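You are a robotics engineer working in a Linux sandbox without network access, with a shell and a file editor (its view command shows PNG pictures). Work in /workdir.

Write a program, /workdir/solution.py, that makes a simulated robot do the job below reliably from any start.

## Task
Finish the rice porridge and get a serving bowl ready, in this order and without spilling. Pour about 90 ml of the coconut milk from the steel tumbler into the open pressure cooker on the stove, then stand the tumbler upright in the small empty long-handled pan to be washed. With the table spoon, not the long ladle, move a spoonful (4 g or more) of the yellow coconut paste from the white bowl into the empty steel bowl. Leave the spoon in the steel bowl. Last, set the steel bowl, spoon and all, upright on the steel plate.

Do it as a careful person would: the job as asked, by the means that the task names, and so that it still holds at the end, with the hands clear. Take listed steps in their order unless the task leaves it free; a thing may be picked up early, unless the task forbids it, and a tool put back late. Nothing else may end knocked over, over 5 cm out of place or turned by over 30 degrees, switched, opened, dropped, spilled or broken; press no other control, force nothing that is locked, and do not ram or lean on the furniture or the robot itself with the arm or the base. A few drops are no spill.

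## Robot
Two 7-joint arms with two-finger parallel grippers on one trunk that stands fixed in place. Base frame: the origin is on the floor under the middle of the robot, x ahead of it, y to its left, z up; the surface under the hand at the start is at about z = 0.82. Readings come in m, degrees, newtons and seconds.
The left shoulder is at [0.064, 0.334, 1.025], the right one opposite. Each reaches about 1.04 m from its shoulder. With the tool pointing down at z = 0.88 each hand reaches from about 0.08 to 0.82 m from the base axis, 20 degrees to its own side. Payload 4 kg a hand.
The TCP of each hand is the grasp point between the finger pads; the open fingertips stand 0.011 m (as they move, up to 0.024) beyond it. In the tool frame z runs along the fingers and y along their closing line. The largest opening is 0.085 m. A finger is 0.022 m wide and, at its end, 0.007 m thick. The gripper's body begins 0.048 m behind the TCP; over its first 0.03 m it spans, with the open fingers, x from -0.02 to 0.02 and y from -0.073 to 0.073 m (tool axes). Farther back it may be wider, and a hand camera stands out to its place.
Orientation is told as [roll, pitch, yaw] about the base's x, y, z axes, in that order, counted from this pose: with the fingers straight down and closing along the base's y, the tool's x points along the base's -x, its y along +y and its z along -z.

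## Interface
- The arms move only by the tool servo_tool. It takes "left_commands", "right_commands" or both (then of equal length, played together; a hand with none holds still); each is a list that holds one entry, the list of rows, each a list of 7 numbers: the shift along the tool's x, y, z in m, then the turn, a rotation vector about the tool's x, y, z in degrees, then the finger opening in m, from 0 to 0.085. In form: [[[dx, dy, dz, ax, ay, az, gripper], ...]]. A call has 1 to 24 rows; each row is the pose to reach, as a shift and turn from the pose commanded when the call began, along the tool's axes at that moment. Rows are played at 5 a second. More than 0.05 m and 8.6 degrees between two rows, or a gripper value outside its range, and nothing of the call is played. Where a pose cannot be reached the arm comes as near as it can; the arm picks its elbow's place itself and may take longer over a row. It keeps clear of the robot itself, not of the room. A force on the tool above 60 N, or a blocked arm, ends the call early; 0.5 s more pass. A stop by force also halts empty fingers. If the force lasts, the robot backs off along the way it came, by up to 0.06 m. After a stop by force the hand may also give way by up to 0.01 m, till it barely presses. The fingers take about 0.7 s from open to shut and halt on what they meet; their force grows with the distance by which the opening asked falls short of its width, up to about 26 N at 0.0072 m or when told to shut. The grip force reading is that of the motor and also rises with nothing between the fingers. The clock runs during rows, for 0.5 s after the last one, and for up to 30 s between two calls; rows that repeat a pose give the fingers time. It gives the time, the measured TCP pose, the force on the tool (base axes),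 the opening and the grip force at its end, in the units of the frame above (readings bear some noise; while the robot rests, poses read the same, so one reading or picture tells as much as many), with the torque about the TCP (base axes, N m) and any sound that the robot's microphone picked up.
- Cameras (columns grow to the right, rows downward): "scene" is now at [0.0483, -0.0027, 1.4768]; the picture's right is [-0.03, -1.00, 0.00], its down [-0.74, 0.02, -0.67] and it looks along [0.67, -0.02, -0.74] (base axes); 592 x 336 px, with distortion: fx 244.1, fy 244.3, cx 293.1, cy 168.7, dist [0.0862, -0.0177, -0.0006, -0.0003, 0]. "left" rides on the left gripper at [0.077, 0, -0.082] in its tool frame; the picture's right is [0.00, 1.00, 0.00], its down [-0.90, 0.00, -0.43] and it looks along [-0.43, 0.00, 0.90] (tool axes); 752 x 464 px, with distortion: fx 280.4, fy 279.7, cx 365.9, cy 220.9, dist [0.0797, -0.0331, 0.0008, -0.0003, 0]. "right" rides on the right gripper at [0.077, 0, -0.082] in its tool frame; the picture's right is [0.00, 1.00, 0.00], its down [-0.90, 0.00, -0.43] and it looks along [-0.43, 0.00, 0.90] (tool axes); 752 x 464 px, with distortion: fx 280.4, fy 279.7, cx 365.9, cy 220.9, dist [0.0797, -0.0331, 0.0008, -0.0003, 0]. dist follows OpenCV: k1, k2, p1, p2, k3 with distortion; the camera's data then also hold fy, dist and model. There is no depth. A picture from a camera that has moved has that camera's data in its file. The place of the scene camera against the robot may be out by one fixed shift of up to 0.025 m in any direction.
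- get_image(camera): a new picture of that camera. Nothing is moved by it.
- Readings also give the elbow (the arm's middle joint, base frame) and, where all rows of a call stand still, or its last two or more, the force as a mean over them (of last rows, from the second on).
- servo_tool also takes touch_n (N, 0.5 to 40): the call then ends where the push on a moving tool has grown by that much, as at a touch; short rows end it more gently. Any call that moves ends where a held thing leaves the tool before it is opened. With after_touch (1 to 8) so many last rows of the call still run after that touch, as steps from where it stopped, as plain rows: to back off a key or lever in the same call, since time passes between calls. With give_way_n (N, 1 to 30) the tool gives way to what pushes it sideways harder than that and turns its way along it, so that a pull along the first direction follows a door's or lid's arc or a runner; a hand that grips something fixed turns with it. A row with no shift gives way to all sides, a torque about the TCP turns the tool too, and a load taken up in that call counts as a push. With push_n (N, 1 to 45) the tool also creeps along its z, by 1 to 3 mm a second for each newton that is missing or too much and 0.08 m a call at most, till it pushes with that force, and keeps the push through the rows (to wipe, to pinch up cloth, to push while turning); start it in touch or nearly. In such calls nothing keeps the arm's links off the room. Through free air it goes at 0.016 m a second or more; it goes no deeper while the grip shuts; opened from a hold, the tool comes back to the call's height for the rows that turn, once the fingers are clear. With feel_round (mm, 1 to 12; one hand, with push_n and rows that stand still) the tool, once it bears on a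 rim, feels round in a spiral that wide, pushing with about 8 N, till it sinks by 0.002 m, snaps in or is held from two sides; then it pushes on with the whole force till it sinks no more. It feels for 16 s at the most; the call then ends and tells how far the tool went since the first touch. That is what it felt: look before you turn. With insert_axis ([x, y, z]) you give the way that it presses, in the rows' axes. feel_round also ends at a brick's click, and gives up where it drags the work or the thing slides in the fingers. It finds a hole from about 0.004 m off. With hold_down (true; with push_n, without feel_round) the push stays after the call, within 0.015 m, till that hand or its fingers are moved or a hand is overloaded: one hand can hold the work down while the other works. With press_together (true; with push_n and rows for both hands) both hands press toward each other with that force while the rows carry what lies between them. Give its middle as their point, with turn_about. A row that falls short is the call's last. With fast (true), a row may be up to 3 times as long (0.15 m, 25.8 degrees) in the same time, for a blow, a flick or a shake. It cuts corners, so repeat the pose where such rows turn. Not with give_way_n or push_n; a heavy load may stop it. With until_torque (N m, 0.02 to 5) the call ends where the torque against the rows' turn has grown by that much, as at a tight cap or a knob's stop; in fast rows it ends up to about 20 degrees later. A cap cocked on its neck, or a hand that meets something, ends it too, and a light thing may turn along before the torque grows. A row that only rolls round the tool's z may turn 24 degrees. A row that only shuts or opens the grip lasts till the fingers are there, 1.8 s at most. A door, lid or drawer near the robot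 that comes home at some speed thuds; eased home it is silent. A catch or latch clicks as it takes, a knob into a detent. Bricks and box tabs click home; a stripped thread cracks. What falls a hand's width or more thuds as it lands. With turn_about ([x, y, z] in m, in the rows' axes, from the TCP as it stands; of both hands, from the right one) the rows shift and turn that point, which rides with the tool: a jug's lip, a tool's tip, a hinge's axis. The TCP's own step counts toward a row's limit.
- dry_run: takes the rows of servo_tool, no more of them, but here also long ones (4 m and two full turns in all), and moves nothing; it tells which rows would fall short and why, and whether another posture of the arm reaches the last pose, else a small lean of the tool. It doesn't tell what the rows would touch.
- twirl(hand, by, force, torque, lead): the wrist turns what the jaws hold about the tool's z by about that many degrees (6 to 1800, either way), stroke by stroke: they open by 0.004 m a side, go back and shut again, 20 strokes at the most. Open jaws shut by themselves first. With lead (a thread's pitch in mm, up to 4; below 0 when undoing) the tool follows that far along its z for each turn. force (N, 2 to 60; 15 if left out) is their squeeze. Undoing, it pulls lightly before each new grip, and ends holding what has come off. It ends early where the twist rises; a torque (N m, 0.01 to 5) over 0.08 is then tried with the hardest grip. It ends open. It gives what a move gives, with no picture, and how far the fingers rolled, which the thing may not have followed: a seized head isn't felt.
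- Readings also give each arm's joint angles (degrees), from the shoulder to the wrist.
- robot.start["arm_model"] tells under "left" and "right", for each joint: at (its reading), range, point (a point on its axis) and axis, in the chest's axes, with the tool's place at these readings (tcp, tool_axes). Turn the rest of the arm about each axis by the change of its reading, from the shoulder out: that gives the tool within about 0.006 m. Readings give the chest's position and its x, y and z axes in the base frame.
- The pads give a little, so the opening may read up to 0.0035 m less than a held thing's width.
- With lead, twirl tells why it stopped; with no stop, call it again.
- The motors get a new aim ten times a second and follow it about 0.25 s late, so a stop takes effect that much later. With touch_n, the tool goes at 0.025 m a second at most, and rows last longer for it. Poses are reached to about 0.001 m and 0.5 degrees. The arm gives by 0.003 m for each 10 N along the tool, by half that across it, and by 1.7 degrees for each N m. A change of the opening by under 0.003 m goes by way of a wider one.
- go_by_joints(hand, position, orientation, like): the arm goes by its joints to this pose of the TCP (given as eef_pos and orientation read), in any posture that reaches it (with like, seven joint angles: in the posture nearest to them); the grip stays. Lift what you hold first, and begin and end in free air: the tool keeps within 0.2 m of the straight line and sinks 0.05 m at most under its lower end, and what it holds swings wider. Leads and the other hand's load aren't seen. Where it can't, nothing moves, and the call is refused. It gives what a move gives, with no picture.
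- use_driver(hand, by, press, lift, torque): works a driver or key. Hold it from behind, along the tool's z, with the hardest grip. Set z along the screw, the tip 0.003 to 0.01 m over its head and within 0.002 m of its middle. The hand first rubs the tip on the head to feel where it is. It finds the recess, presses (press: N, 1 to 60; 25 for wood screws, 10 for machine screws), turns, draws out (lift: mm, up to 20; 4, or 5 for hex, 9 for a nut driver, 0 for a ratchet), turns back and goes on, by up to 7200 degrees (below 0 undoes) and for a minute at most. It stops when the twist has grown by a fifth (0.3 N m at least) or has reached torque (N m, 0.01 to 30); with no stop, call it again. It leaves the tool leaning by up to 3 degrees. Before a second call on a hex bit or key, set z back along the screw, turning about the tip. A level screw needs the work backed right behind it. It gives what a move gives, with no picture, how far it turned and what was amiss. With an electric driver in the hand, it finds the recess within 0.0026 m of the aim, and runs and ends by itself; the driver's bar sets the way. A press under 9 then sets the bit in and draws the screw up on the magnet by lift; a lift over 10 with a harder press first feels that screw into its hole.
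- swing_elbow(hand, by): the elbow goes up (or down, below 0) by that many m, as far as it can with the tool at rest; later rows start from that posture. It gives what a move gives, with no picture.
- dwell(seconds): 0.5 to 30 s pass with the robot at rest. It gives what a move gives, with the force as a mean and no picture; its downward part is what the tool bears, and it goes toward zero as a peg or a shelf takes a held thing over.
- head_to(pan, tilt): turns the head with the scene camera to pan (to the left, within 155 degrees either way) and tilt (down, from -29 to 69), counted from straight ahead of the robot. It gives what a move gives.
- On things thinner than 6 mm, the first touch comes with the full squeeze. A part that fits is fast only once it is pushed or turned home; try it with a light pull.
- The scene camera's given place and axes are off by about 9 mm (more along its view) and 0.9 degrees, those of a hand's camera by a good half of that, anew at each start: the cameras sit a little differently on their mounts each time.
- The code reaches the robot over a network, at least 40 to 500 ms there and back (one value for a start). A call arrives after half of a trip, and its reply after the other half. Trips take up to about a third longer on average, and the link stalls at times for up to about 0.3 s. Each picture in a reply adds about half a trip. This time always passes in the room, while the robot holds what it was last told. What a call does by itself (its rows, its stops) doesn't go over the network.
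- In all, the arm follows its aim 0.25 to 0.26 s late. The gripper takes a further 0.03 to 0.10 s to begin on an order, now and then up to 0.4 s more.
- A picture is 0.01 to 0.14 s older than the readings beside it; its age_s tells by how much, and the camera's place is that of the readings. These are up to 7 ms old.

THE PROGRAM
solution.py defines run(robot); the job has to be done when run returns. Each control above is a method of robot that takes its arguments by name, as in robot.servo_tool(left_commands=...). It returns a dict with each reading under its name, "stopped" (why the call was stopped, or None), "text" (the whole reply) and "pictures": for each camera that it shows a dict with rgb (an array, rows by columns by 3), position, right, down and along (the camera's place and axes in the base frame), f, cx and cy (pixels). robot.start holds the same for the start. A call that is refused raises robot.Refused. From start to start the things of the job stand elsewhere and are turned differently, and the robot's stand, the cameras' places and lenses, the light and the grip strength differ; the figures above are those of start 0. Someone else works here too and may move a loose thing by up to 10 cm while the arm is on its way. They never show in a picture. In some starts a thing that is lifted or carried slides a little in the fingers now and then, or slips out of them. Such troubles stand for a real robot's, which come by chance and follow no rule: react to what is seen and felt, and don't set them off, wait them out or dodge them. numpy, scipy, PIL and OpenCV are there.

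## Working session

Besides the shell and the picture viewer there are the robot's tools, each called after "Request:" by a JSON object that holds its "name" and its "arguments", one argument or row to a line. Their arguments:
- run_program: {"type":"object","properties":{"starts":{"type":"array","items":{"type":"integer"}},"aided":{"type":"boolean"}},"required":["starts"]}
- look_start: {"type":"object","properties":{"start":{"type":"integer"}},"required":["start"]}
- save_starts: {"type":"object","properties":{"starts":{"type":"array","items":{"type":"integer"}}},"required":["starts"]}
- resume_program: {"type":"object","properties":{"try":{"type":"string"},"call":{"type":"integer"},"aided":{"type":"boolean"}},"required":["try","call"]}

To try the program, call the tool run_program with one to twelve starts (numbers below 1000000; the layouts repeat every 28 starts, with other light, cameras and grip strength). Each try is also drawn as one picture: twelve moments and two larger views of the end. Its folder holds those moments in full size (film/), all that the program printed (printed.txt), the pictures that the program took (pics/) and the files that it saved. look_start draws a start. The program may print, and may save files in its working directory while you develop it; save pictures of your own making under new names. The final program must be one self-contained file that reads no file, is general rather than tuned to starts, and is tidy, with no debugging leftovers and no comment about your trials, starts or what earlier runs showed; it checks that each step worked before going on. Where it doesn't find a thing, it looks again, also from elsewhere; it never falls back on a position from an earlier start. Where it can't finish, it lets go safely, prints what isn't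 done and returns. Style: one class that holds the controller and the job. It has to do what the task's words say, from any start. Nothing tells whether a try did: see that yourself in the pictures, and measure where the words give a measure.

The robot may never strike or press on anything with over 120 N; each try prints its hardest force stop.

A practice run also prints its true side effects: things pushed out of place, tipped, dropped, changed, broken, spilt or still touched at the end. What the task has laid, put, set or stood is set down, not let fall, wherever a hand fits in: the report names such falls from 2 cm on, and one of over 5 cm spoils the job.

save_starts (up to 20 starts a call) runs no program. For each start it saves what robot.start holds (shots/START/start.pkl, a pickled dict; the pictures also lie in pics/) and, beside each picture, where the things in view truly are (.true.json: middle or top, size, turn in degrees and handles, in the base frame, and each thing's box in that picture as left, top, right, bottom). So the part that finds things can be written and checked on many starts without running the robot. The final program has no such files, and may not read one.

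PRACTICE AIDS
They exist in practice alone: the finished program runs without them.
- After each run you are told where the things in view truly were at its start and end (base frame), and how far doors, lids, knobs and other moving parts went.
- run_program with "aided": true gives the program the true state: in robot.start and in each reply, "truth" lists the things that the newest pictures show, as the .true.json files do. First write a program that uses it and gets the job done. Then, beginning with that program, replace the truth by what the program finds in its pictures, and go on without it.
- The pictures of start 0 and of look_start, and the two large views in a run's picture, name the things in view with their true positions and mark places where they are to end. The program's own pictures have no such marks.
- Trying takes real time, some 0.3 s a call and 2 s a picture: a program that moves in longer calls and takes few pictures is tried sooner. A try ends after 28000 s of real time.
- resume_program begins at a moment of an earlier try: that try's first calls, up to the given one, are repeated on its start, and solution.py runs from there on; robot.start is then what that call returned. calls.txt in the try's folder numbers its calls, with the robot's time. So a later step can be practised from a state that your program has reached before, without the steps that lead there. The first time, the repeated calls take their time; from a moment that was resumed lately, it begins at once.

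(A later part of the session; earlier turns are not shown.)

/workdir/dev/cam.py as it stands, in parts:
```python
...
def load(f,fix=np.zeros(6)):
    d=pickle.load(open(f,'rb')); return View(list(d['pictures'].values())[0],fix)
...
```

Request:
{"name": "run_program", "arguments": {
  "starts": [0,1,2,3,4,5,6,7,8,9,10,11],
  "aided": true
}}

```text
start 0: the program ran to its end; ended at 52 s after 26 calls; force stops 0; side effects: none; picture: runs/009_start0/film.png
truly, at the start (base frame, m): tumbler of coconut milk middle [0.566, -0.1, 0.866], turned -60.0 degrees; pressure cooker middle [0.793, 0.058, 1.003], turned -90.0 degrees; milk pan middle [0.504, -0.397, 0.869], turned -68.0 degrees; spoon middle [0.293, 0.108, 0.829], turned 42.0 degrees; white bowl of coconut paste middle [0.475, 0.13, 0.85], turned -83.0 degrees; steel bowl middle [0.391, 0.43, 0.845], turned -174.0 degrees; steel plate top [0.35, -0.09, 0.821], turned -90.0 degrees; ladle middle [0.318, -0.627, 0.825], turned -89.0 degrees; right burner knob middle [0.666, -0.291, 0.873], turned to 0.0 degrees (shut 0.0, open 180.0); steel plate middle [0.35, -0.09, 0.83], turned -90.0 degrees
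truly, at the end (base frame, m): tumbler of coconut milk middle [0.566, -0.1, 0.866], turned -60.0 degrees; pressure cooker middle [0.793, 0.058, 1.003], turned -90.0 degrees; milk pan middle [0.504, -0.397, 0.869], turned -68.0 degrees; spoon middle [0.293, 0.108, 0.829], turned 42.0 degrees; white bowl of coconut paste middle [0.475, 0.13, 0.85], turned -83.0 degrees; steel bowl middle [0.391, 0.43, 0.845], turned -174.0 degrees; steel plate top [0.35, -0.09, 0.821], turned -90.0 degrees; ladle middle [0.318, -0.627, 0.825], turned -89.0 degrees; right burner knob middle [0.666, -0.291, 0.873], turned to 0.0 degrees (shut 0.0, open 180.0)
truly, parts that move: right burner knob turns from 0 (shut) to 180 (open) degrees: 0 at the start, 0 to 0 on the way, 0 at the end; left burner knob turns from 0 (shut) to 180 (open) degrees: 0 at the start, 0 to 0 on the way, 0 at the end; lighter button slides from 0 (shut) to 14 (open) mm: -0 at the start, -0 to -0 on the way, -0 at the end
left 0 18.9 [3.3, -12.4, 2.4, 96.7, 1.0, 73.5, -0.7] [  1. -12.   0.  97.   0.  73.  -1.] [array([0.0001, 0.0001, 0.0001]), array([-0.1249, -0.1003, -0.1852])]
left 1 23.2 [25.2, 21.7, -22.1, 67.6, 36.1, 101.9, -107.1] [  40.   21.    0.   68.   29.   99. -102.] [array([ 0.0007, -0.001 , -0.0004]), array([-0. ,  0.5, -0. ])]
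left 2 27.9 [45.3, -21.4, 21.3, 104.8, 14.2, 40.4, -7.3] [  9. -18.   0. 104. -14.  40.  17.] [array([ 0.0009, -0.0003,  0.0011]), array([-0.4082, -0.1027, -0.3429])]
left 3 31.9 [92.3, -50.8, 71.8, 90.5, 19.1, 85.6, 58.0] [-37.  12.   0.  90. -32.  92. 115.] [array([-0.0013,  0.0015,  0.0006]), array([ 1.426e-01, -1.000e-04,  8.190e-02])]
right 0 36.2 [3.3, -12.3, 2.5, 96.6, 0.9, 73.6, -0.9] [  1. -12.   0.  97.   0.  73.  -1.] [array([0.    , 0.0001, 0.0002]), array([ 0.0375,  0.    , -0.0927])]
right 1 40.6 [25.4, 21.8, -22.3, 67.9, 36.6, 102.0, -107.5] [  40.   21.    0.   68.   29.   99. -102.] [array([ 0.0009,  0.0005, -0.0003]), array([ 0.1,  0. , -0. ])]
right 2 45.1 [45.7, -21.4, 22.1, 104.7, 13.4, 40.3, -6.8] [  9. -18.   0. 104. -14.  40.  17.] [array([ 0.0004, -0.0004,  0.0002]), array([ 0.0639, -0.1001, -0.1145])]
right 3 49.0 [91.9, -50.4, 71.8, 90.7, 18.8, 85.3, 58.4] [-37.  12.   0.  90. -32.  92. 115.] [array([-0.002 , -0.0004,  0.0012]), array([-0.0146,  0.0999,  0.164 ])]

start 1: the program ran to its end; ended at 52 s after 26 calls; force stops 0; side effects: none; picture: runs/009_start1/film.png
truly, at the start (base frame, m): tumbler of coconut milk middle [0.702, -0.104, 0.866], turned -86.0 degrees; pressure cooker middle [0.893, 0.008, 1.003], turned -90.0 degrees; milk pan middle [0.608, -0.36, 0.869], turned -172.0 degrees; spoon middle [0.384, 0.145, 0.829], turned -47.0 degrees; white bowl of coconut paste middle [0.578, 0.122, 0.85], turned 79.0 degrees; steel bowl middle [0.391, 0.352, 0.845], turned 86.0 degrees; steel plate top [0.461, -0.09, 0.821], turned 82.0 degrees; right burner knob middle [0.766, -0.341, 0.873], turned to 0.0 degrees (shut 0.0, open 180.0); steel plate middle [0.461, -0.09, 0.83], turned 82.0 degrees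; lighter button middle [0.817, -0.182, 0.916], slid to -0.0 (shut 0.0, open 0.014); ladle middle [0.418, -0.677, 0.825], turned -89.0 degrees
truly, at the end (base frame, m): tumbler of coconut milk middle [0.702, -0.104, 0.866], turned -86.0 degrees; pressure cooker middle [0.893, 0.008, 1.003], turned -90.0 degrees; milk pan middle [0.608, -0.36, 0.869], turned -172.0 degrees; spoon middle [0.384, 0.145, 0.829], turned -47.0 degrees; white bowl of coconut paste middle [0.578, 0.122, 0.85], turned 79.0 degrees; steel bowl middle [0.391, 0.352, 0.845], turned 86.0 degrees; steel plate top [0.461, -0.09, 0.821], turned 82.0 degrees; ladle middle [0.418, -0.677, 0.825], turned -89.0 degrees
truly, parts that move: right burner knob turns from 0 (shut) to 180 (open) degrees: 0 at the start, 0 to 0 on the way, 0 at the end; lighter button slides from 0 (shut) to 14 (open) mm: -0 at the start, -0 to -0 on the way, -0 at the end; left burner knob turns from 0 (shut) to 180 (open) degrees: 0 at the start, 0 to 0 on the way, 0 at the end
left 0 18.3 [0.1, -12.3, 0.4, 96.6, -0.1, 73.6, 0.6] [  1. -12.   0.  97.   0.  73.  -1.] [array([-0.0001, -0.0002,  0.0006]), array([ 0.1126, -0.1   , -0.2781])]
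left 1 22.6 [25.3, 22.0, -22.2, 67.6, 36.5, 102.2, -107.3] [  40.   21.    0.   68.   29.   99. -102.] [array([ 0.0003, -0.0006, -0.0012]), array([-0.3499,  0.1002,  0.0864])]
left 2 27.3 [45.7, -21.5, 21.6, 104.7, 14.0, 40.4, -7.4] [  9. -18.   0. 104. -14.  40.  17.] [array([-0.0003, -0.0007,  0.0021]), array([-0.1179, -0.3001, -0.0566])]
left 3 31.2 [91.8, -50.7, 71.6, 91.0, 19.1, 85.2, 58.0] [-37.  12.   0.  90. -32.  92. 115.] [array([-0.0002, -0.0007,  0.    ]), array([-0.0146,  0.0999,  0.164 ])]
right 0 35.5 [2.5, -12.1, 2.2, 96.4, 0.4, 73.9, -0.1] [  1. -12.   0.  97.   0.  73.  -1.] [array([-0.0004,  0.    ,  0.0005]), array([-0.1374,  0.1001,  0.0927])]
right 1 39.9 [24.8, 21.6, -23.1, 68.3, 37.0, 101.9, -108.1] [  40.   21.    0.   68.   29.   99. -102.] [array([ 0.0001, -0.0005, -0.001 ]), array([ 0.0006, -0.2006, -0.3457])]
right 2 44.6 [45.1, -20.8, 21.8, 104.3, 12.5, 40.4, -6.1] [  9. -18.   0. 104. -14.  40.  17.] [array([-0.001 ,  0.001 , -0.0018]), array([-0.1363,  0.0997, -0.1151])]
right 3 48.5 [92.1, -50.9, 71.5, 90.4, 19.2, 86.0, 58.2] [-37.  12.   0.  90. -32.  92. 115.] [array([0.0004, 0.0002, 0.0025]), array([-0.2573,  0.1001,  0.0818])]

start 2: the program ran to its end; ended at 61 s after 26 calls; force stops 0; side effects: none; picture: runs/009_start2/film.png
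truly, at the start (base frame, m): tumbler of coconut milk middle [0.593, -0.064, 0.866], turned 6.0 degrees; pressure cooker middle [0.893, 0.008, 1.003], turned -90.0 degrees; milk pan middle [0.637, -0.355, 0.869], turned -90.0 degrees; spoon middle [0.411, 0.099, 0.829], turned -79.0 degrees; white bowl of coconut paste middle [0.561, 0.056, 0.85], turned 90.0 degrees; steel bowl middle [0.592, 0.439, 0.845], turned 35.0 degrees; steel plate top [0.435, -0.199, 0.821], turned 89.0 degrees; steel plate middle [0.435, -0.199, 0.83], turned 89.0 degrees; right burner knob middle [0.766, -0.341, 0.873], turned to 0.0 degrees (shut 0.0, open 180.0); lighter button middle [0.817, -0.182, 0.916], slid to -0.0 (shut 0.0, open 0.014); ladle middle [0.418, -0.677, 0.825], turned -89.0 degrees
truly, at the end (base frame, m): tumbler of coconut milk middle [0.593, -0.064, 0.866], turned 6.0 degrees; pressure cooker middle [0.893, 0.008, 1.003], turned -90.0 degrees; milk pan middle [0.637, -0.355, 0.869], turned -90.0 degrees; spoon middle [0.411, 0.099, 0.829], turned -79.0 degrees; white bowl of coconut paste middle [0.561, 0.056, 0.85], turned 90.0 degrees; steel bowl middle [0.592, 0.439, 0.845], turned 35.0 degrees; steel plate top [0.435, -0.199, 0.821], turned 89.0 degrees; steel plate middle [0.435, -0.199, 0.83], turned 89.0 degrees; ladle middle [0.418, -0.677, 0.825], turned -89.0 degrees
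truly, parts that move: right burner knob turns from 0 (shut) to 180 (open) degrees: 0 at the start, 0 to 0 on the way, 0 at the end; lighter button slides from 0 (shut) to 14 (open) mm: -0 at the start, -0 to -0 on the way, -0 at the end; left burner knob turns from 0 (shut) to 180 (open) degrees: 0 at the start, 0 to 0 on the way, 0 at the end
left 0 19.2 [0.3, -12.1, 0.5, 96.3, -0.1, 73.8, 0.3] [  1. -12.   0.  97.   0.  73.  -1.] [array([-0.0005, -0.0004,  0.0004]), array([0.1   , 0.1   , 0.0001])]
left 1 24.8 [25.2, 21.6, -22.4, 68.3, 36.7, 101.8, -107.7] [  40.   21.    0.   68.   29.   99. -102.] [array([ 0.0003,  0.0004, -0.0014]), array([-0.0501, -0.1   ,  0.0866])]
left 2 30.5 [45.6, -21.3, 21.8, 104.5, 13.6, 40.5, -6.9] [  9. -18.   0. 104. -14.  40.  17.] [array([-0.0001,  0.0004,  0.0009]), array([-0.1361, -0.1003, -0.1143])]
left 3 35.6 [91.8, -50.5, 71.7, 90.9, 18.7, 85.2, 58.1] [-37.  12.   0.  90. -32.  92. 115.] [array([-0.0023, -0.0008,  0.0006]), array([-0.0149, -0.1001,  0.1636])]
right 0 41.0 [2.9, -12.3, 2.4, 96.7, 0.6, 73.5, -0.5] [  1. -12.   0.  97.   0.  73.  -1.] [array([-0.0002, -0.0002, -0.0001]), array([-0.1   , -0.1   ,  0.0001])]
right 1 46.4 [25.3, 21.6, -22.3, 68.1, 36.4, 101.9, -107.3] [  40.   21.    0.   68.   29.   99. -102.] [array([ 0.0001, -0.0007, -0.0003]), array([0.0501, 0.0999, 0.0867])]
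right 2 52.0 [45.0, -21.0, 21.6, 104.4, 13.1, 40.3, -6.6] [  9. -18.   0. 104. -14.  40.  17.] [array([-0.0007, -0.    , -0.0007]), array([ 1.819e-01,  1.000e-04, -5.740e-02])]
right 3 57.1 [91.5, -50.4, 71.8, 91.1, 18.6, 85.1, 58.7] [-37.  12.   0.  90. -32.  92. 115.] [array([-0.0002,  0.0012,  0.0006]), array([0.0427, 0.0999, 0.0821])]

start 3: the program ran to its end; ended at 60 s after 26 calls; force stops 0; side effects: none; picture: runs/009_start3/film.png
truly, at the start (base frame, m): tumbler of coconut milk middle [0.61, -0.04, 0.866], turned -177.0 degrees; pressure cooker middle [0.893, 0.058, 1.003], turned -90.0 degrees; milk pan middle [0.626, -0.441, 0.869], turned -97.0 degrees; spoon middle [0.414, 0.123, 0.829], turned -34.0 degrees; white bowl of coconut paste middle [0.59, 0.15, 0.85], turned -90.0 degrees; steel bowl middle [0.551, 0.421, 0.845], turned -144.0 degrees; steel plate top [0.415, -0.128, 0.821], turned -88.0 degrees; steel plate middle [0.415, -0.128, 0.83], turned -88.0 degrees; ladle middle [0.418, -0.627, 0.825], turned -89.0 degrees
truly, at the end (base frame, m): tumbler of coconut milk middle [0.61, -0.04, 0.866], turned -177.0 degrees; pressure cooker middle [0.893, 0.058, 1.003], turned -90.0 degrees; milk pan middle [0.626, -0.441, 0.869], turned -97.0 degrees; spoon middle [0.414, 0.123, 0.829], turned -34.0 degrees; white bowl of coconut paste middle [0.59, 0.15, 0.85], turned -90.0 degrees; steel bowl middle [0.551, 0.421, 0.845], turned -144.0 degrees; steel plate top [0.415, -0.128, 0.821], turned -88.0 degrees; ladle middle [0.418, -0.627, 0.825], turned -89.0 degrees; steel plate middle [0.415, -0.128, 0.83], turned -88.0 degrees
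truly, parts that move: left burner knob turns from 0 (shut) to 180 (open) degrees: 0 at the start, 0 to 0 on the way, 0 at the end; lighter button slides from 0 (shut) to 14 (open) mm: -0 at the start, -0 to -0 on the way, -0 at the end; right burner knob turns from 0 (shut) to 180 (open) degrees: 0 at the start, 0 to 0 on the way, 0 at the end
left 0 18.8 [-1.2, -12.0, -0.5, 96.3, -0.6, 74.0, 0.8] [  1. -12.   0.  97.   0.  73.  -1.] [array([0.0001, 0.0001, 0.0003]), array([0.1627, 0.1998, 0.0931])]
left 1 24.1 [25.3, 21.5, -22.6, 68.4, 37.0, 101.7, -107.6] [  40.   21.    0.   68.   29.   99. -102.] [array([-0.0001,  0.    ,  0.    ]), array([ 0.3  , -0.4  , -0.001])]
left 2 29.6 [45.4, -21.0, 21.9, 104.3, 13.0, 40.6, -6.7] [  9. -18.   0. 104. -14.  40.  17.] [array([ 0.0001,  0.0001, -0.0008]), array([-0.0909,  0.1988,  0.3457])]
left 3 34.5 [92.4, -51.3, 71.1, 90.8, 19.8, 85.6, 57.3] [-37.  12.   0.  90. -32.  92. 115.] [array([-0.0006,  0.0005, -0.0001]), array([ 0.0573,  0.1   , -0.082 ])]
right 0 39.7 [3.2, -12.2, 2.4, 96.5, 1.0, 73.8, -1.0] [  1. -12.   0.  97.   0.  73.  -1.] [array([ 0.0001, -0.    ,  0.0002]), array([ 0.1748,  0.1002, -0.1854])]
right 1 45.2 [25.2, 21.3, -22.4, 68.5, 36.5, 101.6, -107.5] [  40.   21.    0.   68.   29.   99. -102.] [array([-0.0001, -0.0015, -0.0002]), array([-0.2,  0. ,  0. ])]
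right 2 50.7 [44.9, -21.0, 21.8, 104.7, 12.3, 39.9, -5.8] [  9. -18.   0. 104. -14.  40.  17.] [array([ 0.0001,  0.0009, -0.0014]), array([-0.118 , -0.1001, -0.0571])]
right 3 55.6 [92.2, -50.5, 72.0, 90.3, 18.9, 85.6, 58.5] [-37.  12.   0.  90. -32.  92. 115.] [array([-0.0011, -0.0015,  0.0016]), array([-0.1   ,  0.1   , -0.0001])]

start 4: the program ran to its end; ended at 56 s after 26 calls; force stops 0; side effects: none; picture: runs/009_start4/film.png
truly, at the start (base frame, m): tumbler of coconut milk middle [0.65, -0.034, 0.866], turned 116.0 degrees; pressure cooker middle [0.843, 0.058, 1.003], turned -90.0 degrees; milk pan middle [0.445, -0.362, 0.869], turned -176.0 degrees; spoon middle [0.336, 0.264, 0.829], turned 87.0 degrees; white bowl of coconut paste middle [0.542, 0.133, 0.85], turned -137.0 degrees; steel bowl middle [0.451, 0.522, 0.845], turned 158.0 degrees; steel plate top [0.4, -0.09, 0.821], turned -90.0 degrees; ladle middle [0.368, -0.627, 0.825], turned -89.0 degrees; steel plate middle [0.4, -0.09, 0.83], turned -90.0 degrees; right burner knob middle [0.716, -0.291, 0.873], turned to 0.0 degrees (shut 0.0, open 180.0)
truly, at the end (base frame, m): tumbler of coconut milk middle [0.65, -0.034, 0.866], turned 116.0 degrees; pressure cooker middle [0.843, 0.058, 1.003], turned -90.0 degrees; milk pan middle [0.445, -0.362, 0.869], turned -176.0 degrees; spoon middle [0.336, 0.264, 0.829], turned 87.0 degrees; white bowl of coconut paste middle [0.542, 0.133, 0.85], turned -137.0 degrees; steel bowl middle [0.451, 0.522, 0.845], turned 158.0 degrees; steel plate top [0.4, -0.09, 0.821], turned -90.0 degrees; ladle middle [0.368, -0.627, 0.825], turned -89.0 degrees
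truly, parts that move: right burner knob turns from 0 (shut) to 180 (open) degrees: 0 at the start, 0 to 0 on the way, 0 at the end; left burner knob turns from 0 (shut) to 180 (open) degrees: 0 at the start, 0 to 0 on the way, 0 at the end; lighter button slides from 0 (shut) to 14 (open) mm: -0 at the start, -0 to -0 on the way, -0 at the end
left 0 18.4 [0.9, -12.1, 0.8, 96.4, 0.3, 73.8, -0.2] [  1. -12.   0.  97.   0.  73.  -1.] [array([ 0.0001,  0.0001, -0.0001]), array([-0.0373,  0.2   ,  0.0928])]
left 1 23.2 [24.9, 21.5, -23.1, 68.1, 36.8, 101.9, -107.5] [  40.   21.    0.   68.   29.   99. -102.] [array([0.    , 0.0007, 0.0008]), array([ 2.50e-01,  2.00e-04, -8.66e-02])]
left 2 28.3 [45.0, -21.1, 21.7, 104.5, 12.8, 40.4, -6.2] [  9. -18.   0. 104. -14.  40.  17.] [array([ 0.0001,  0.0008, -0.0001]), array([-0.1638,  0.    ,  0.1147])]
left 3 32.8 [92.5, -51.3, 71.4, 90.6, 19.7, 85.7, 57.8] [-37.  12.   0.  90. -32.  92. 115.] [array([-0.0001,  0.0012,  0.0001]), array([ 0.1146,  0.1   , -0.1639])]
right 0 37.6 [1.2, -12.2, 0.9, 96.6, 0.5, 73.7, -0.2] [  1. -12.   0.  97.   0.  73.  -1.] [array([-0.    ,  0.0001, -0.0002]), array([ 0.2251, -0.0005,  0.1854])]
right 1 42.5 [25.5, 21.5, -22.0, 67.8, 36.4, 102.0, -107.0] [  40.   21.    0.   68.   29.   99. -102.] [array([-0.0002, -0.0001,  0.0011]), array([-0.0998,  0.1   ,  0.1733])]
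right 2 47.5 [45.8, -21.3, 22.1, 104.7, 13.8, 40.3, -7.3] [  9. -18.   0. 104. -14.  40.  17.] [array([ 0.0004, -0.0013, -0.0005]), array([ 0.1918, -0.1009, -0.3435])]
right 3 51.9 [91.8, -50.2, 72.2, 90.9, 18.5, 85.2, 58.7] [-37.  12.   0.  90. -32.  92. 115.] [array([-0.0006,  0.0001, -0.    ]), array([-0.1427,  0.0999, -0.0821])]

start 5: the program ran to its end; ended at 55 s after 26 calls; force stops 0; side effects: none; picture: runs/009_start5/film.png
truly, at the start (base frame, m): tumbler of coconut milk middle [0.703, -0.044, 0.866], turned 103.0 degrees; pressure cooker middle [0.893, 0.008, 1.003], turned -90.0 degrees; milk pan middle [0.625, -0.553, 0.869], turned -73.0 degrees; spoon middle [0.398, 0.228, 0.829], turned 110.0 degrees; white bowl of coconut paste middle [0.591, 0.112, 0.85], turned 3.0 degrees; steel bowl middle [0.555, 0.305, 0.845], turned -175.0 degrees; steel plate top [0.517, -0.1, 0.821], turned 75.0 degrees; steel plate middle [0.517, -0.1, 0.83], turned 75.0 degrees; ladle middle [0.418, -0.677, 0.825], turned -89.0 degrees
truly, at the end (base frame, m): tumbler of coconut milk middle [0.703, -0.044, 0.866], turned 103.0 degrees; pressure cooker middle [0.893, 0.008, 1.003], turned -90.0 degrees; milk pan middle [0.625, -0.553, 0.869], turned -73.0 degrees; spoon middle [0.398, 0.228, 0.829], turned 110.0 degrees; white bowl of coconut paste middle [0.591, 0.112, 0.85], turned 3.0 degrees; steel bowl middle [0.555, 0.305, 0.845], turned -175.0 degrees; steel plate top [0.517, -0.1, 0.821], turned 75.0 degrees; ladle middle [0.418, -0.677, 0.825], turned -89.0 degrees
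truly, parts that move: lighter button slides from 0 (shut) to 14 (open) mm: -0 at the start, -0 to -0 on the way, -0 at the end; left burner knob turns from 0 (shut) to 180 (open) degrees: 0 at the start, 0 to 0 on the way, 0 at the end; right burner knob turns from 0 (shut) to 180 (open) degrees: 0 at the start, 0 to 0 on the way, 0 at the end
left 0 17.7 [2.2, -12.2, 1.8, 96.6, 0.6, 73.6, -0.5] [  1. -12.   0.  97.   0.  73.  -1.] [array([-0.0001, -0.0003, -0.0003]), array([-0.0625, -0.0001, -0.0927])]
left 1 22.5 [25.1, 21.5, -22.5, 67.9, 36.5, 102.0, -107.4] [  40.   21.    0.   68.   29.   99. -102.] [array([-0.0006,  0.0004,  0.0001]), array([0.0002, 0.0998, 0.1734])]
left 2 27.7 [45.9, -21.1, 22.1, 104.5, 13.3, 40.5, -6.7] [  9. -18.   0. 104. -14.  40.  17.] [array([ 0.0002, -0.001 , -0.0012]), array([ 0.0819,  0.1   , -0.0574])]
left 3 32.2 [91.2, -50.5, 71.7, 91.2, 18.8, 85.1, 58.7] [-37.  12.   0.  90. -32.  92. 115.] [array([ 0.0008, -0.001 ,  0.0014]), array([-0.2427,  0.0998, -0.0822])]
right 0 37.1 [2.3, -12.3, 1.9, 96.7, 0.6, 73.6, -0.3] [  1. -12.   0.  97.   0.  73.  -1.] [array([-0.    , -0.    ,  0.0001]), array([ 0.0625, -0.1001,  0.0926])]
right 1 42.1 [25.2, 21.7, -22.5, 67.7, 36.6, 102.1, -107.4] [  40.   21.    0.   68.   29.   99. -102.] [array([0.0002, 0.0002, 0.0005]), array([-0. ,  0.1, -0. ])]
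right 2 47.1 [45.2, -21.3, 21.8, 104.8, 13.3, 40.0, -6.8] [  9. -18.   0. 104. -14.  40.  17.] [array([ 0.0002, -0.0007,  0.    ]), array([ 0.1281, -0.2004, -0.2285])]
right 3 51.6 [92.0, -50.2, 72.2, 90.6, 18.7, 85.5, 58.7] [-37.  12.   0.  90. -32.  92. 115.] [array([-0.0008, -0.0005,  0.0005]), array([-0.2   ,  0.3   , -0.0005])]

start 6: the program ran to its end; ended at 52 s after 26 calls; force stops 0; side effects: none; picture: runs/009_start6/film.png
truly, at the start (base frame, m): tumbler of coconut milk middle [0.669, -0.017, 0.866], turned 88.0 degrees; pressure cooker middle [0.893, 0.008, 1.003], turned -90.0 degrees; milk pan middle [0.661, -0.359, 0.869], turned -85.0 degrees; spoon middle [0.376, 0.294, 0.829], turned 92.0 degrees; white bowl of coconut paste middle [0.451, 0.072, 0.85], turned -176.0 degrees; steel bowl middle [0.505, 0.459, 0.845], turned -122.0 degrees; steel plate top [0.415, -0.181, 0.821], turned 9.0 degrees; steel plate middle [0.415, -0.181, 0.83], turned 9.0 degrees; ladle middle [0.418, -0.677, 0.825], turned -89.0 degrees
truly, at the end (base frame, m): tumbler of coconut milk middle [0.669, -0.017, 0.866], turned 88.0 degrees; pressure cooker middle [0.893, 0.008, 1.003], turned -90.0 degrees; milk pan middle [0.661, -0.359, 0.869], turned -85.0 degrees; spoon middle [0.376, 0.294, 0.829], turned 92.0 degrees; white bowl of coconut paste middle [0.451, 0.072, 0.85], turned -176.0 degrees; steel bowl middle [0.505, 0.459, 0.845], turned -122.0 degrees; steel plate top [0.415, -0.181, 0.821], turned 9.0 degrees; ladle middle [0.418, -0.677, 0.825], turned -89.0 degrees; steel plate middle [0.415, -0.181, 0.83], turned 9.0 degrees
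truly, parts that move: lighter button slides from 0 (shut) to 14 (open) mm: -0 at the start, -0 to -0 on the way, -0 at the end; left burner knob turns from 0 (shut) to 180 (open) degrees: 0 at the start, 0 to 0 on the way, 0 at the end; right burner knob turns from 0 (shut) to 180 (open) degrees: 0 at the start, 0 to 0 on the way, 0 at the end
left 0 18.0 [2.8, -12.1, 2.0, 96.4, 1.0, 73.9, -0.6] [  1. -12.   0.  97.   0.  73.  -1.] [array([ 0.0001, -0.0002, -0.0003]), array([-0.1881,  0.1993, -0.2789])]
left 1 22.5 [25.1, 21.4, -22.3, 68.0, 36.4, 101.8, -107.7] [  40.   21.    0.   68.   29.   99. -102.] [array([-0.001 ,  0.0006,  0.0004]), array([0.1005, 0.0982, 0.5202])]
left 2 27.3 [45.5, -21.0, 22.0, 104.4, 12.9, 40.2, -6.1] [  9. -18.   0. 104. -14.  40.  17.] [array([-0.001 , -0.0004, -0.0014]), array([ 0.0457, -0.0003, -0.1721])]
left 3 31.3 [92.4, -51.4, 71.6, 90.7, 19.5, 85.6, 57.9] [-37.  12.   0.  90. -32.  92. 115.] [array([ 0.0008,  0.0012, -0.0004]), array([ 0.2574, -0.0999, -0.082 ])]
right 0 35.7 [2.3, -12.3, 1.7, 96.6, 0.8, 73.6, -0.7] [  1. -12.   0.  97.   0.  73.  -1.] [array([ 0.0002, -0.0001,  0.0001]), array([ 2.625e-01, -2.000e-04,  9.270e-02])]
right 1 40.2 [25.3, 21.4, -22.0, 67.9, 36.2, 101.7, -107.1] [  40.   21.    0.   68.   29.   99. -102.] [array([0.0001, 0.0002, 0.0004]), array([-0.2   ,  0.3   , -0.0005])]
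right 2 44.8 [45.3, -21.1, 21.6, 104.5, 13.2, 40.5, -6.8] [  9. -18.   0. 104. -14.  40.  17.] [array([-0.0001,  0.0008, -0.0004]), array([ 0.1819,  0.1001, -0.0573])]
right 3 48.9 [91.9, -51.1, 71.1, 90.9, 19.4, 85.5, 57.8] [-37.  12.   0.  90. -32.  92. 115.] [array([-0.0004,  0.0008,  0.0012]), array([-1.470e-02, -1.000e-04,  1.638e-01])]

start 7: the program ran to its end; ended at 55 s after 26 calls; force stops 0; side effects: none; picture: runs/009_start7/film.png
truly, at the start (base frame, m): tumbler of coconut milk middle [0.659, -0.253, 0.866], turned -115.0 degrees; pressure cooker middle [0.843, -0.042, 1.003], turned -90.0 degrees; milk pan middle [0.559, -0.494, 0.869], turned -54.0 degrees; spoon middle [0.319, 0.033, 0.829], turned 70.0 degrees; white bowl of coconut paste middle [0.539, 0.037, 0.85], turned -10.0 degrees; steel bowl middle [0.437, 0.252, 0.845], turned 52.0 degrees; steel plate top [0.4, -0.19, 0.821], turned -90.0 degrees; steel plate middle [0.4, -0.19, 0.83], turned -90.0 degrees; right burner knob middle [0.716, -0.391, 0.873], turned to 0.0 degrees (shut 0.0, open 180.0)
truly, at the end (base frame, m): tumbler of coconut milk middle [0.659, -0.253, 0.866], turned -115.0 degrees; pressure cooker middle [0.843, -0.042, 1.003], turned -90.0 degrees; milk pan middle [0.559, -0.494, 0.869], turned -54.0 degrees; spoon middle [0.319, 0.033, 0.829], turned 70.0 degrees; white bowl of coconut paste middle [0.539, 0.037, 0.85], turned -10.0 degrees; steel bowl middle [0.437, 0.252, 0.845], turned 52.0 degrees; steel plate top [0.4, -0.19, 0.821], turned -90.0 degrees; steel plate middle [0.4, -0.19, 0.83], turned -90.0 degrees; right burner knob middle [0.716, -0.391, 0.873], turned to 0.0 degrees (shut 0.0, open 180.0); ladle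 middle [0.368, -0.727, 0.825], turned -89.0 degrees
truly, parts that move: right burner knob turns from 0 (shut) to 180 (open) degrees: 0 at the start, 0 to 0 on the way, 0 at the end; lighter button slides from 0 (shut) to 14 (open) mm: -0 at the start, -0 to -0 on the way, -0 at the end; left burner knob turns from 0 (shut) to 180 (open) degrees: 0 at the start, 0 to 0 on the way, 0 at the end
left 0 18.0 [0.1, -12.1, 0.3, 96.5, -0.1, 73.6, 0.3] [  1. -12.   0.  97.   0.  73.  -1.] [array([-0.0005, -0.0002, -0.0002]), array([ 0.0375,  0.    , -0.0927])]
left 1 22.8 [25.4, 21.6, -22.3, 68.0, 36.6, 102.0, -107.5] [  40.   21.    0.   68.   29.   99. -102.] [array([ 0.0003,  0.0005, -0.0001]), array([-0.1   , -0.1   ,  0.0001])]
left 2 27.8 [45.9, -21.3, 22.4, 104.6, 13.1, 40.4, -6.6] [  9. -18.   0. 104. -14.  40.  17.] [array([ 0.0006,  0.0008, -0.0002]), array([ 0.1723, -0.001 ,  0.2294])]
left 3 32.2 [91.8, -50.6, 71.6, 91.0, 19.1, 85.2, 58.1] [-37.  12.   0.  90. -32.  92. 115.] [array([-0.0004,  0.0002,  0.0005]), array([-0.1572,  0.2001,  0.0818])]
right 0 36.9 [3.0, -12.2, 2.7, 96.6, 0.5, 73.7, -0.3] [  1. -12.   0.  97.   0.  73.  -1.] [array([ 0.0001, -0.0001, -0.0001]), array([-0.2   ,  0.1   , -0.0002])]
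right 1 41.7 [24.9, 21.6, -22.9, 68.1, 36.8, 102.0, -107.7] [  40.   21.    0.   68.   29.   99. -102.] [array([-0.0002, -0.0005, -0.0005]), array([ 0.0002, -0.1002, -0.173 ])]
right 2 46.8 [45.4, -21.1, 21.9, 104.5, 12.9, 40.4, -6.2] [  9. -18.   0. 104. -14.  40.  17.] [array([-0.0006,  0.0005, -0.0005]), array([-6.380e-02, -1.000e-04,  1.147e-01])]
right 3 51.1 [91.6, -50.4, 72.1, 91.1, 18.7, 84.9, 58.6] [-37.  12.   0.  90. -32.  92. 115.] [array([-0.    ,  0.0001, -0.0005]), array([ 0.0574,  0.    , -0.0819])]

start 8: the program ran to its end; ended at 55 s after 26 calls; force stops 0; side effects: none; picture: runs/009_start8/film.png
truly, at the start (base frame, m): tumbler of coconut milk middle [0.67, 0.119, 0.866], turned -32.0 degrees; pressure cooker middle [0.893, 0.058, 1.003], turned -90.0 degrees; milk pan middle [0.554, -0.327, 0.869], turned 163.0 degrees; spoon middle [0.499, 0.102, 0.829], turned 23.0 degrees; white bowl of coconut paste middle [0.577, 0.326, 0.85], turned -77.0 degrees; steel bowl middle [0.509, 0.508, 0.845], turned -26.0 degrees; steel plate top [0.45, -0.09, 0.821], turned -90.0 degrees; ladle middle [0.418, -0.627, 0.825], turned -89.0 degrees; steel plate middle [0.45, -0.09, 0.83], turned -90.0 degrees
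truly, at the end (base frame, m): tumbler of coconut milk middle [0.67, 0.119, 0.866], turned -32.0 degrees; pressure cooker middle [0.893, 0.058, 1.003], turned -90.0 degrees; milk pan middle [0.554, -0.327, 0.869], turned 163.0 degrees; spoon middle [0.499, 0.102, 0.829], turned 23.0 degrees; white bowl of coconut paste middle [0.577, 0.326, 0.85], turned -77.0 degrees; steel bowl middle [0.509, 0.508, 0.845], turned -26.0 degrees; steel plate top [0.45, -0.09, 0.821], turned -90.0 degrees; ladle middle [0.418, -0.627, 0.825], turned -89.0 degrees
truly, parts that move: left burner knob turns from 0 (shut) to 180 (open) degrees: 0 at the start, 0 to 0 on the way, 0 at the end; lighter button slides from 0 (shut) to 14 (open) mm: -0 at the start, -0 to -0 on the way, -0 at the end; right burner knob turns from 0 (shut) to 180 (open) degrees: 0 at the start, 0 to 0 on the way, 0 at the end
left 0 19.1 [1.5, -12.2, 1.2, 96.5, 0.5, 73.7, -0.3] [  1. -12.   0.  97.   0.  73.  -1.] [array([ 0.    ,  0.0002, -0.0001]), array([-0.2   ,  0.1   , -0.0002])]
left 1 23.8 [25.0, 21.3, -22.7, 68.2, 36.6, 101.6, -107.3] [  40.   21.    0.   68.   29.   99. -102.] [array([-0.0005, -0.    ,  0.001 ]), array([ 0.4499,  0.1003, -0.0863])]
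left 2 28.7 [45.3, -21.2, 21.5, 104.5, 13.5, 40.5, -7.1] [  9. -18.   0. 104. -14.  40.  17.] [array([ 0.0002, -0.0007,  0.0001]), array([-2.819e-01,  1.000e-04,  5.740e-02])]
left 3 33.0 [92.3, -51.3, 71.5, 90.7, 19.5, 85.8, 57.7] [-37.  12.   0.  90. -32.  92. 115.] [array([0.0009, 0.0001, 0.0003]), array([ 0.2853, -0.0006,  0.1638])]
right 0 37.7 [1.5, -12.1, 1.2, 96.5, 0.4, 73.7, 0.0] [  1. -12.   0.  97.   0.  73.  -1.] [array([ 0.0001, -0.0002, -0.0003]), array([0.0252, 0.0998, 0.1856])]
right 1 42.3 [25.5, 21.7, -22.0, 67.9, 36.6, 101.9, -107.3] [  40.   21.    0.   68.   29.   99. -102.] [array([-0.0006,  0.0009, -0.0007]), array([-0.0499, -0.1001, -0.0865])]
right 2 47.2 [45.9, -21.3, 22.2, 104.3, 13.4, 40.8, -7.0] [  9. -18.   0. 104. -14.  40.  17.] [array([-0.0003, -0.0003,  0.001 ]), array([-0.0907,  0.0987, -0.2876])]
right 3 51.5 [92.0, -50.8, 71.7, 91.1, 19.3, 84.9, 58.3] [-37.  12.   0.  90. -32.  92. 115.] [array([-0.    , -0.001 , -0.0014]), array([0.2284, 0.1991, 0.2467])]

start 9: the program ran to its end; ended at 53 s after 26 calls; force stops 0; side effects: none; picture: runs/009_start9/film.png
truly, at the start (base frame, m): tumbler of coconut milk middle [0.512, -0.047, 0.866], turned -5.0 degrees; pressure cooker middle [0.843, 0.058, 1.003], turned -90.0 degrees; milk pan middle [0.587, -0.305, 0.869], turned -90.0 degrees; spoon middle [0.386, 0.061, 0.829], turned 106.0 degrees; white bowl of coconut paste middle [0.472, 0.26, 0.85], turned 117.0 degrees; steel bowl middle [0.464, 0.491, 0.845], turned -127.0 degrees; steel plate top [0.382, -0.284, 0.821], turned -97.0 degrees; steel plate middle [0.382, -0.284, 0.83], turned -97.0 degrees; ladle middle [0.368, -0.627, 0.825], turned -89.0 degrees; right burner knob middle [0.716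, -0.291, 0.873], turned to 0.0 degrees (shut 0.0, open 180.0)
truly, at the end (base frame, m): tumbler of coconut milk middle [0.512, -0.047, 0.866], turned -5.0 degrees; pressure cooker middle [0.843, 0.058, 1.003], turned -90.0 degrees; milk pan middle [0.587, -0.305, 0.869], turned -90.0 degrees; spoon middle [0.386, 0.061, 0.829], turned 106.0 degrees; white bowl of coconut paste middle [0.472, 0.26, 0.85], turned 117.0 degrees; steel bowl middle [0.464, 0.491, 0.845], turned -127.0 degrees; steel plate top [0.382, -0.284, 0.821], turned -97.0 degrees; steel plate middle [0.382, -0.284, 0.83], turned -97.0 degrees; ladle middle [0.368, -0.627, 0.825], turned -89.0 degrees
truly, parts that move: right burner knob turns from 0 (shut) to 180 (open) degrees: 0 at the start, 0 to 0 on the way, 0 at the end; left burner knob turns from 0 (shut) to 180 (open) degrees: 0 at the start, 0 to 0 on the way, 0 at the end; lighter button slides from 0 (shut) to 14 (open) mm: -0 at the start, -0 to -0 on the way, -0 at the end
left 0 18.9 [2.1, -12.1, 1.9, 96.3, 0.3, 74.0, 0.0] [  1. -12.   0.  97.   0.  73.  -1.] [array([-0.0002,  0.0003,  0.0002]), array([ 0.1373,  0.2001, -0.0926])]
left 1 23.4 [25.3, 21.8, -22.4, 67.7, 36.7, 102.1, -107.3] [  40.   21.    0.   68.   29.   99. -102.] [array([-0.0002, -0.0007,  0.0004]), array([-0.0499, -0.1001, -0.0865])]
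left 2 28.1 [46.2, -21.6, 22.2, 105.1, 14.2, 40.0, -7.6] [  9. -18.   0. 104. -14.  40.  17.] [array([ 0.0018, -0.0001,  0.    ]), array([-0.0641, -0.3001,  0.114 ])]
left 3 32.2 [92.0, -51.1, 71.1, 90.8, 19.6, 85.6, 57.5] [-37.  12.   0.  90. -32.  92. 115.] [array([-0.0002,  0.0003,  0.0014]), array([-0.0573,  0.1   ,  0.082 ])]
right 0 36.6 [1.7, -12.1, 1.6, 96.5, 0.2, 73.8, -0.2] [  1. -12.   0.  97.   0.  73.  -1.] [array([-0.0001,  0.    ,  0.0001]), array([-0.1252,  0.0997, -0.1857])]
right 1 41.1 [25.2, 21.9, -23.1, 67.7, 37.1, 102.4, -107.5] [  40.   21.    0.   68.   29.   99. -102.] [array([0.0013, 0.0004, 0.001 ]), array([ 0.0991, -0.3009,  0.3451])]
right 2 45.8 [46.0, -21.6, 22.4, 104.9, 13.6, 40.2, -7.2] [  9. -18.   0. 104. -14.  40.  17.] [array([ 0.0013, -0.0018,  0.0004]), array([ 0.0381, -0.2031, -0.5137])]
right 3 49.9 [92.1, -51.0, 71.4, 90.6, 19.6, 85.6, 58.2] [-37.  12.   0.  90. -32.  92. 115.] [array([ 0.0013, -0.0017,  0.0019]), array([0.2284, 0.1991, 0.2467])]

start 10: the program ran to its end; ended at 55 s after 26 calls; force stops 0; side effects: none; picture: runs/009_start10/film.png
truly, at the start (base frame, m): tumbler of coconut milk middle [0.695, 0.021, 0.866], turned -100.0 degrees; pressure cooker middle [0.893, -0.042, 1.003], turned -90.0 degrees; milk pan middle [0.499, -0.421, 0.869], turned -166.0 degrees; spoon middle [0.35, 0.249, 0.829], turned 80.0 degrees; white bowl of coconut paste middle [0.393, 0.003, 0.85], turned -175.0 degrees; steel bowl middle [0.571, 0.25, 0.845], turned 119.0 degrees; steel plate top [0.45, -0.19, 0.821], turned -90.0 degrees; steel plate middle [0.45, -0.19, 0.83], turned -90.0 degrees
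truly, at the end (base frame, m): tumbler of coconut milk middle [0.695, 0.021, 0.866], turned -100.0 degrees; pressure cooker middle [0.893, -0.042, 1.003], turned -90.0 degrees; milk pan middle [0.499, -0.421, 0.869], turned -166.0 degrees; spoon middle [0.35, 0.249, 0.829], turned 80.0 degrees; white bowl of coconut paste middle [0.393, 0.003, 0.85], turned -175.0 degrees; steel bowl middle [0.571, 0.25, 0.845], turned 119.0 degrees; steel plate top [0.45, -0.19, 0.821], turned -90.0 degrees; steel plate middle [0.45, -0.19, 0.83], turned -90.0 degrees; ladle middle [0.418, -0.727, 0.825], turned -89.0 degrees
truly, parts that move: left burner knob turns from 0 (shut) to 180 (open) degrees: 0 at the start, 0 to 0 on the way, 0 at the end; lighter button slides from 0 (shut) to 14 (open) mm: -0 at the start, -0 to -0 on the way, -0 at the end; right burner knob turns from 0 (shut) to 180 (open) degrees: 0 at the start, 0 to 0 on the way, 0 at the end
left 0 18.4 [1.8, -12.0, 1.3, 96.4, 0.6, 73.9, -0.5] [  1. -12.   0.  97.   0.  73.  -1.] [array([-0.0003, -0.0006, -0.    ]), array([-0.1   ,  0.2   , -0.0002])]
left 1 23.1 [25.2, 21.5, -22.6, 68.2, 36.8, 101.9, -107.7] [  40.   21.    0.   68.   29.   99. -102.] [array([-0.0005,  0.0006,  0.0003]), array([ 0.0997, -0.2003,  0.1727])]
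left 2 28.1 [45.7, -21.2, 22.3, 104.4, 12.7, 40.5, -6.4] [  9. -18.   0. 104. -14.  40.  17.] [array([-0.0001,  0.0009, -0.0001]), array([0.1451, 0.0968, 0.4601])]
left 3 32.4 [91.8, -50.4, 72.1, 91.0, 18.8, 85.0, 58.6] [-37.  12.   0.  90. -32.  92. 115.] [array([ 0.0002,  0.0007, -0.0004]), array([-0.1   ,  0.1   , -0.0001])]
right 0 37.0 [-0.2, -12.2, 0.1, 96.6, -0.2, 73.6, 0.3] [  1. -12.   0.  97.   0.  73.  -1.] [array([ 0.0001,  0.0003, -0.0002]), array([-0.0625, -0.0001, -0.0927])]
right 1 41.8 [25.4, 21.7, -22.6, 67.7, 36.8, 102.5, -107.4] [  40.   21.    0.   68.   29.   99. -102.] [array([ 0.0003, -0.0011,  0.0016]), array([ 0.1997, -0.2005,  0.1725])]
right 2 46.7 [45.8, -21.3, 22.2, 105.1, 13.9, 39.7, -7.2] [  9. -18.   0. 104. -14.  40.  17.] [array([ 0.0009, -0.0008, -0.0017]), array([ 0.1821, -0.3   , -0.0574])]
right 3 51.0 [91.9, -50.6, 72.3, 90.6, 18.6, 85.5, 58.8] [-37.  12.   0.  90. -32.  92. 115.] [array([ 0.0009, -0.0003,  0.0004]), array([-0.3   , -0.1   ,  0.0003])]

start 11: the program ran to its end; ended at 52 s after 26 calls; force stops 0; side effects: none; picture: runs/009_start11/film.png
truly, at the start (base frame, m): tumbler of coconut milk middle [0.571, -0.172, 0.866], turned 51.0 degrees; pressure cooker middle [0.843, 0.008, 1.003], turned -90.0 degrees; milk pan middle [0.563, -0.426, 0.869], turned 84.0 degrees; spoon middle [0.352, 0.257, 0.829], turned -110.0 degrees; white bowl of coconut paste middle [0.526, 0.128, 0.85], turned -18.0 degrees; steel bowl middle [0.513, 0.326, 0.845], turned 24.0 degrees; steel plate top [0.368, -0.099, 0.821], turned 7.0 degrees; steel plate middle [0.368, -0.099, 0.83], turned 7.0 degrees; ladle middle [0.368, -0.677, 0.825], turned -89.0 degrees; right burner knob middle [0.716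, -0.341, 0.873], turned to 0.0 degrees (shut 0.0, open 180.0)
truly, at the end (base frame, m): tumbler of coconut milk middle [0.571, -0.172, 0.866], turned 51.0 degrees; pressure cooker middle [0.843, 0.008, 1.003], turned -90.0 degrees; milk pan middle [0.563, -0.426, 0.869], turned 84.0 degrees; spoon middle [0.352, 0.257, 0.829], turned -110.0 degrees; white bowl of coconut paste middle [0.526, 0.128, 0.85], turned -18.0 degrees; steel bowl middle [0.513, 0.326, 0.845], turned 24.0 degrees; steel plate top [0.368, -0.099, 0.821], turned 7.0 degrees; ladle middle [0.368, -0.677, 0.825], turned -89.0 degrees; right burner knob middle [0.716, -0.341, 0.873], turned to 0.0 degrees (shut 0.0, open 180.0)
truly, parts that move: right burner knob turns from 0 (shut) to 180 (open) degrees: 0 at the start, 0 to 0 on the way, 0 at the end; left burner knob turns from 0 (shut) to 180 (open) degrees: 0 at the start, 0 to 0 on the way, 0 at the end; lighter button slides from 0 (shut) to 14 (open) mm: -0 at the start, -0 to -0 on the way, -0 at the end
left 0 17.2 [2.8, -12.2, 2.0, 96.5, 1.0, 73.8, -0.8] [  1. -12.   0.  97.   0.  73.  -1.] [array([ 0.0002, -0.0001,  0.0002]), array([-0.2252,  0.0995, -0.1858])]
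left 1 21.8 [25.3, 21.5, -22.2, 68.0, 36.5, 101.8, -107.2] [  40.   21.    0.   68.   29.   99. -102.] [array([ 0.0002, -0.0003,  0.0006]), array([ 0.2499,  0.1002, -0.0865])]
left 2 26.5 [44.8, -21.1, 21.5, 104.4, 13.2, 40.5, -7.1] [  9. -18.   0. 104. -14.  40.  17.] [array([0.0001, 0.0011, 0.    ]), array([-0.3549,  0.0988,  0.4597])]
left 3 30.7 [92.0, -50.4, 72.3, 90.7, 18.6, 85.0, 58.8] [-37.  12.   0.  90. -32.  92. 115.] [array([-0.0008,  0.0016, -0.0001]), array([-0.0426, -0.1001, -0.0818])]
right 0 35.2 [1.7, -12.2, 1.3, 96.6, 0.5, 73.6, -0.3] [  1. -12.   0.  97.   0.  73.  -1.] [array([-0.    ,  0.0002, -0.0002]), array([ 0.1251, -0.0003,  0.1854])]
right 1 39.8 [25.3, 21.5, -22.2, 67.9, 36.5, 101.9, -107.3] [  40.   21.    0.   68.   29.   99. -102.] [array([-0.0011, -0.0002,  0.0005]), array([-0.15  , -0.0002, -0.0866])]
right 2 44.5 [45.2, -21.0, 21.7, 104.3, 12.8, 40.8, -6.6] [  9. -18.   0. 104. -14.  40.  17.] [array([ 0.0004,  0.0003, -0.0003]), array([ 0.0906,  0.2988, -0.3465])]
right 3 48.7 [91.9, -50.6, 72.3, 91.0, 18.7, 84.8, 58.7] [-37.  12.   0.  90. -32.  92. 115.] [array([ 0.0001, -0.0016, -0.0011]), array([-0.0425, -0.2001, -0.0816])]
```

```bash
cd /workdir && cat > dev/sv.py <<'E'
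import pickle,sys,numpy as np,cv2
def grid(ims,nc,out):
    ims=list(ims)
    while len(ims)%nc: ims.append(np.zeros_like(ims[0]))
    cv2.imwrite(out,np.vstack([np.hstack(ims[i:i+nc]) for i in range(0,len(ims),nc)]))
if __name__=='__main__':
    ims=[]
    for s in sys.argv[1:]:
        for v in pickle.load(open(f'runs/009_start{s}/survey.pkl','rb')): ims.append(cv2.resize(v['pic']['rgb'][:,:,::-1],None,fx=0.64,fy=0.64,interpolation=cv2.INTER_AREA))
    grid(ims,4,'out/a.png')
E
python3 dev/sv.py 8 2
```

```text
(no output)
```

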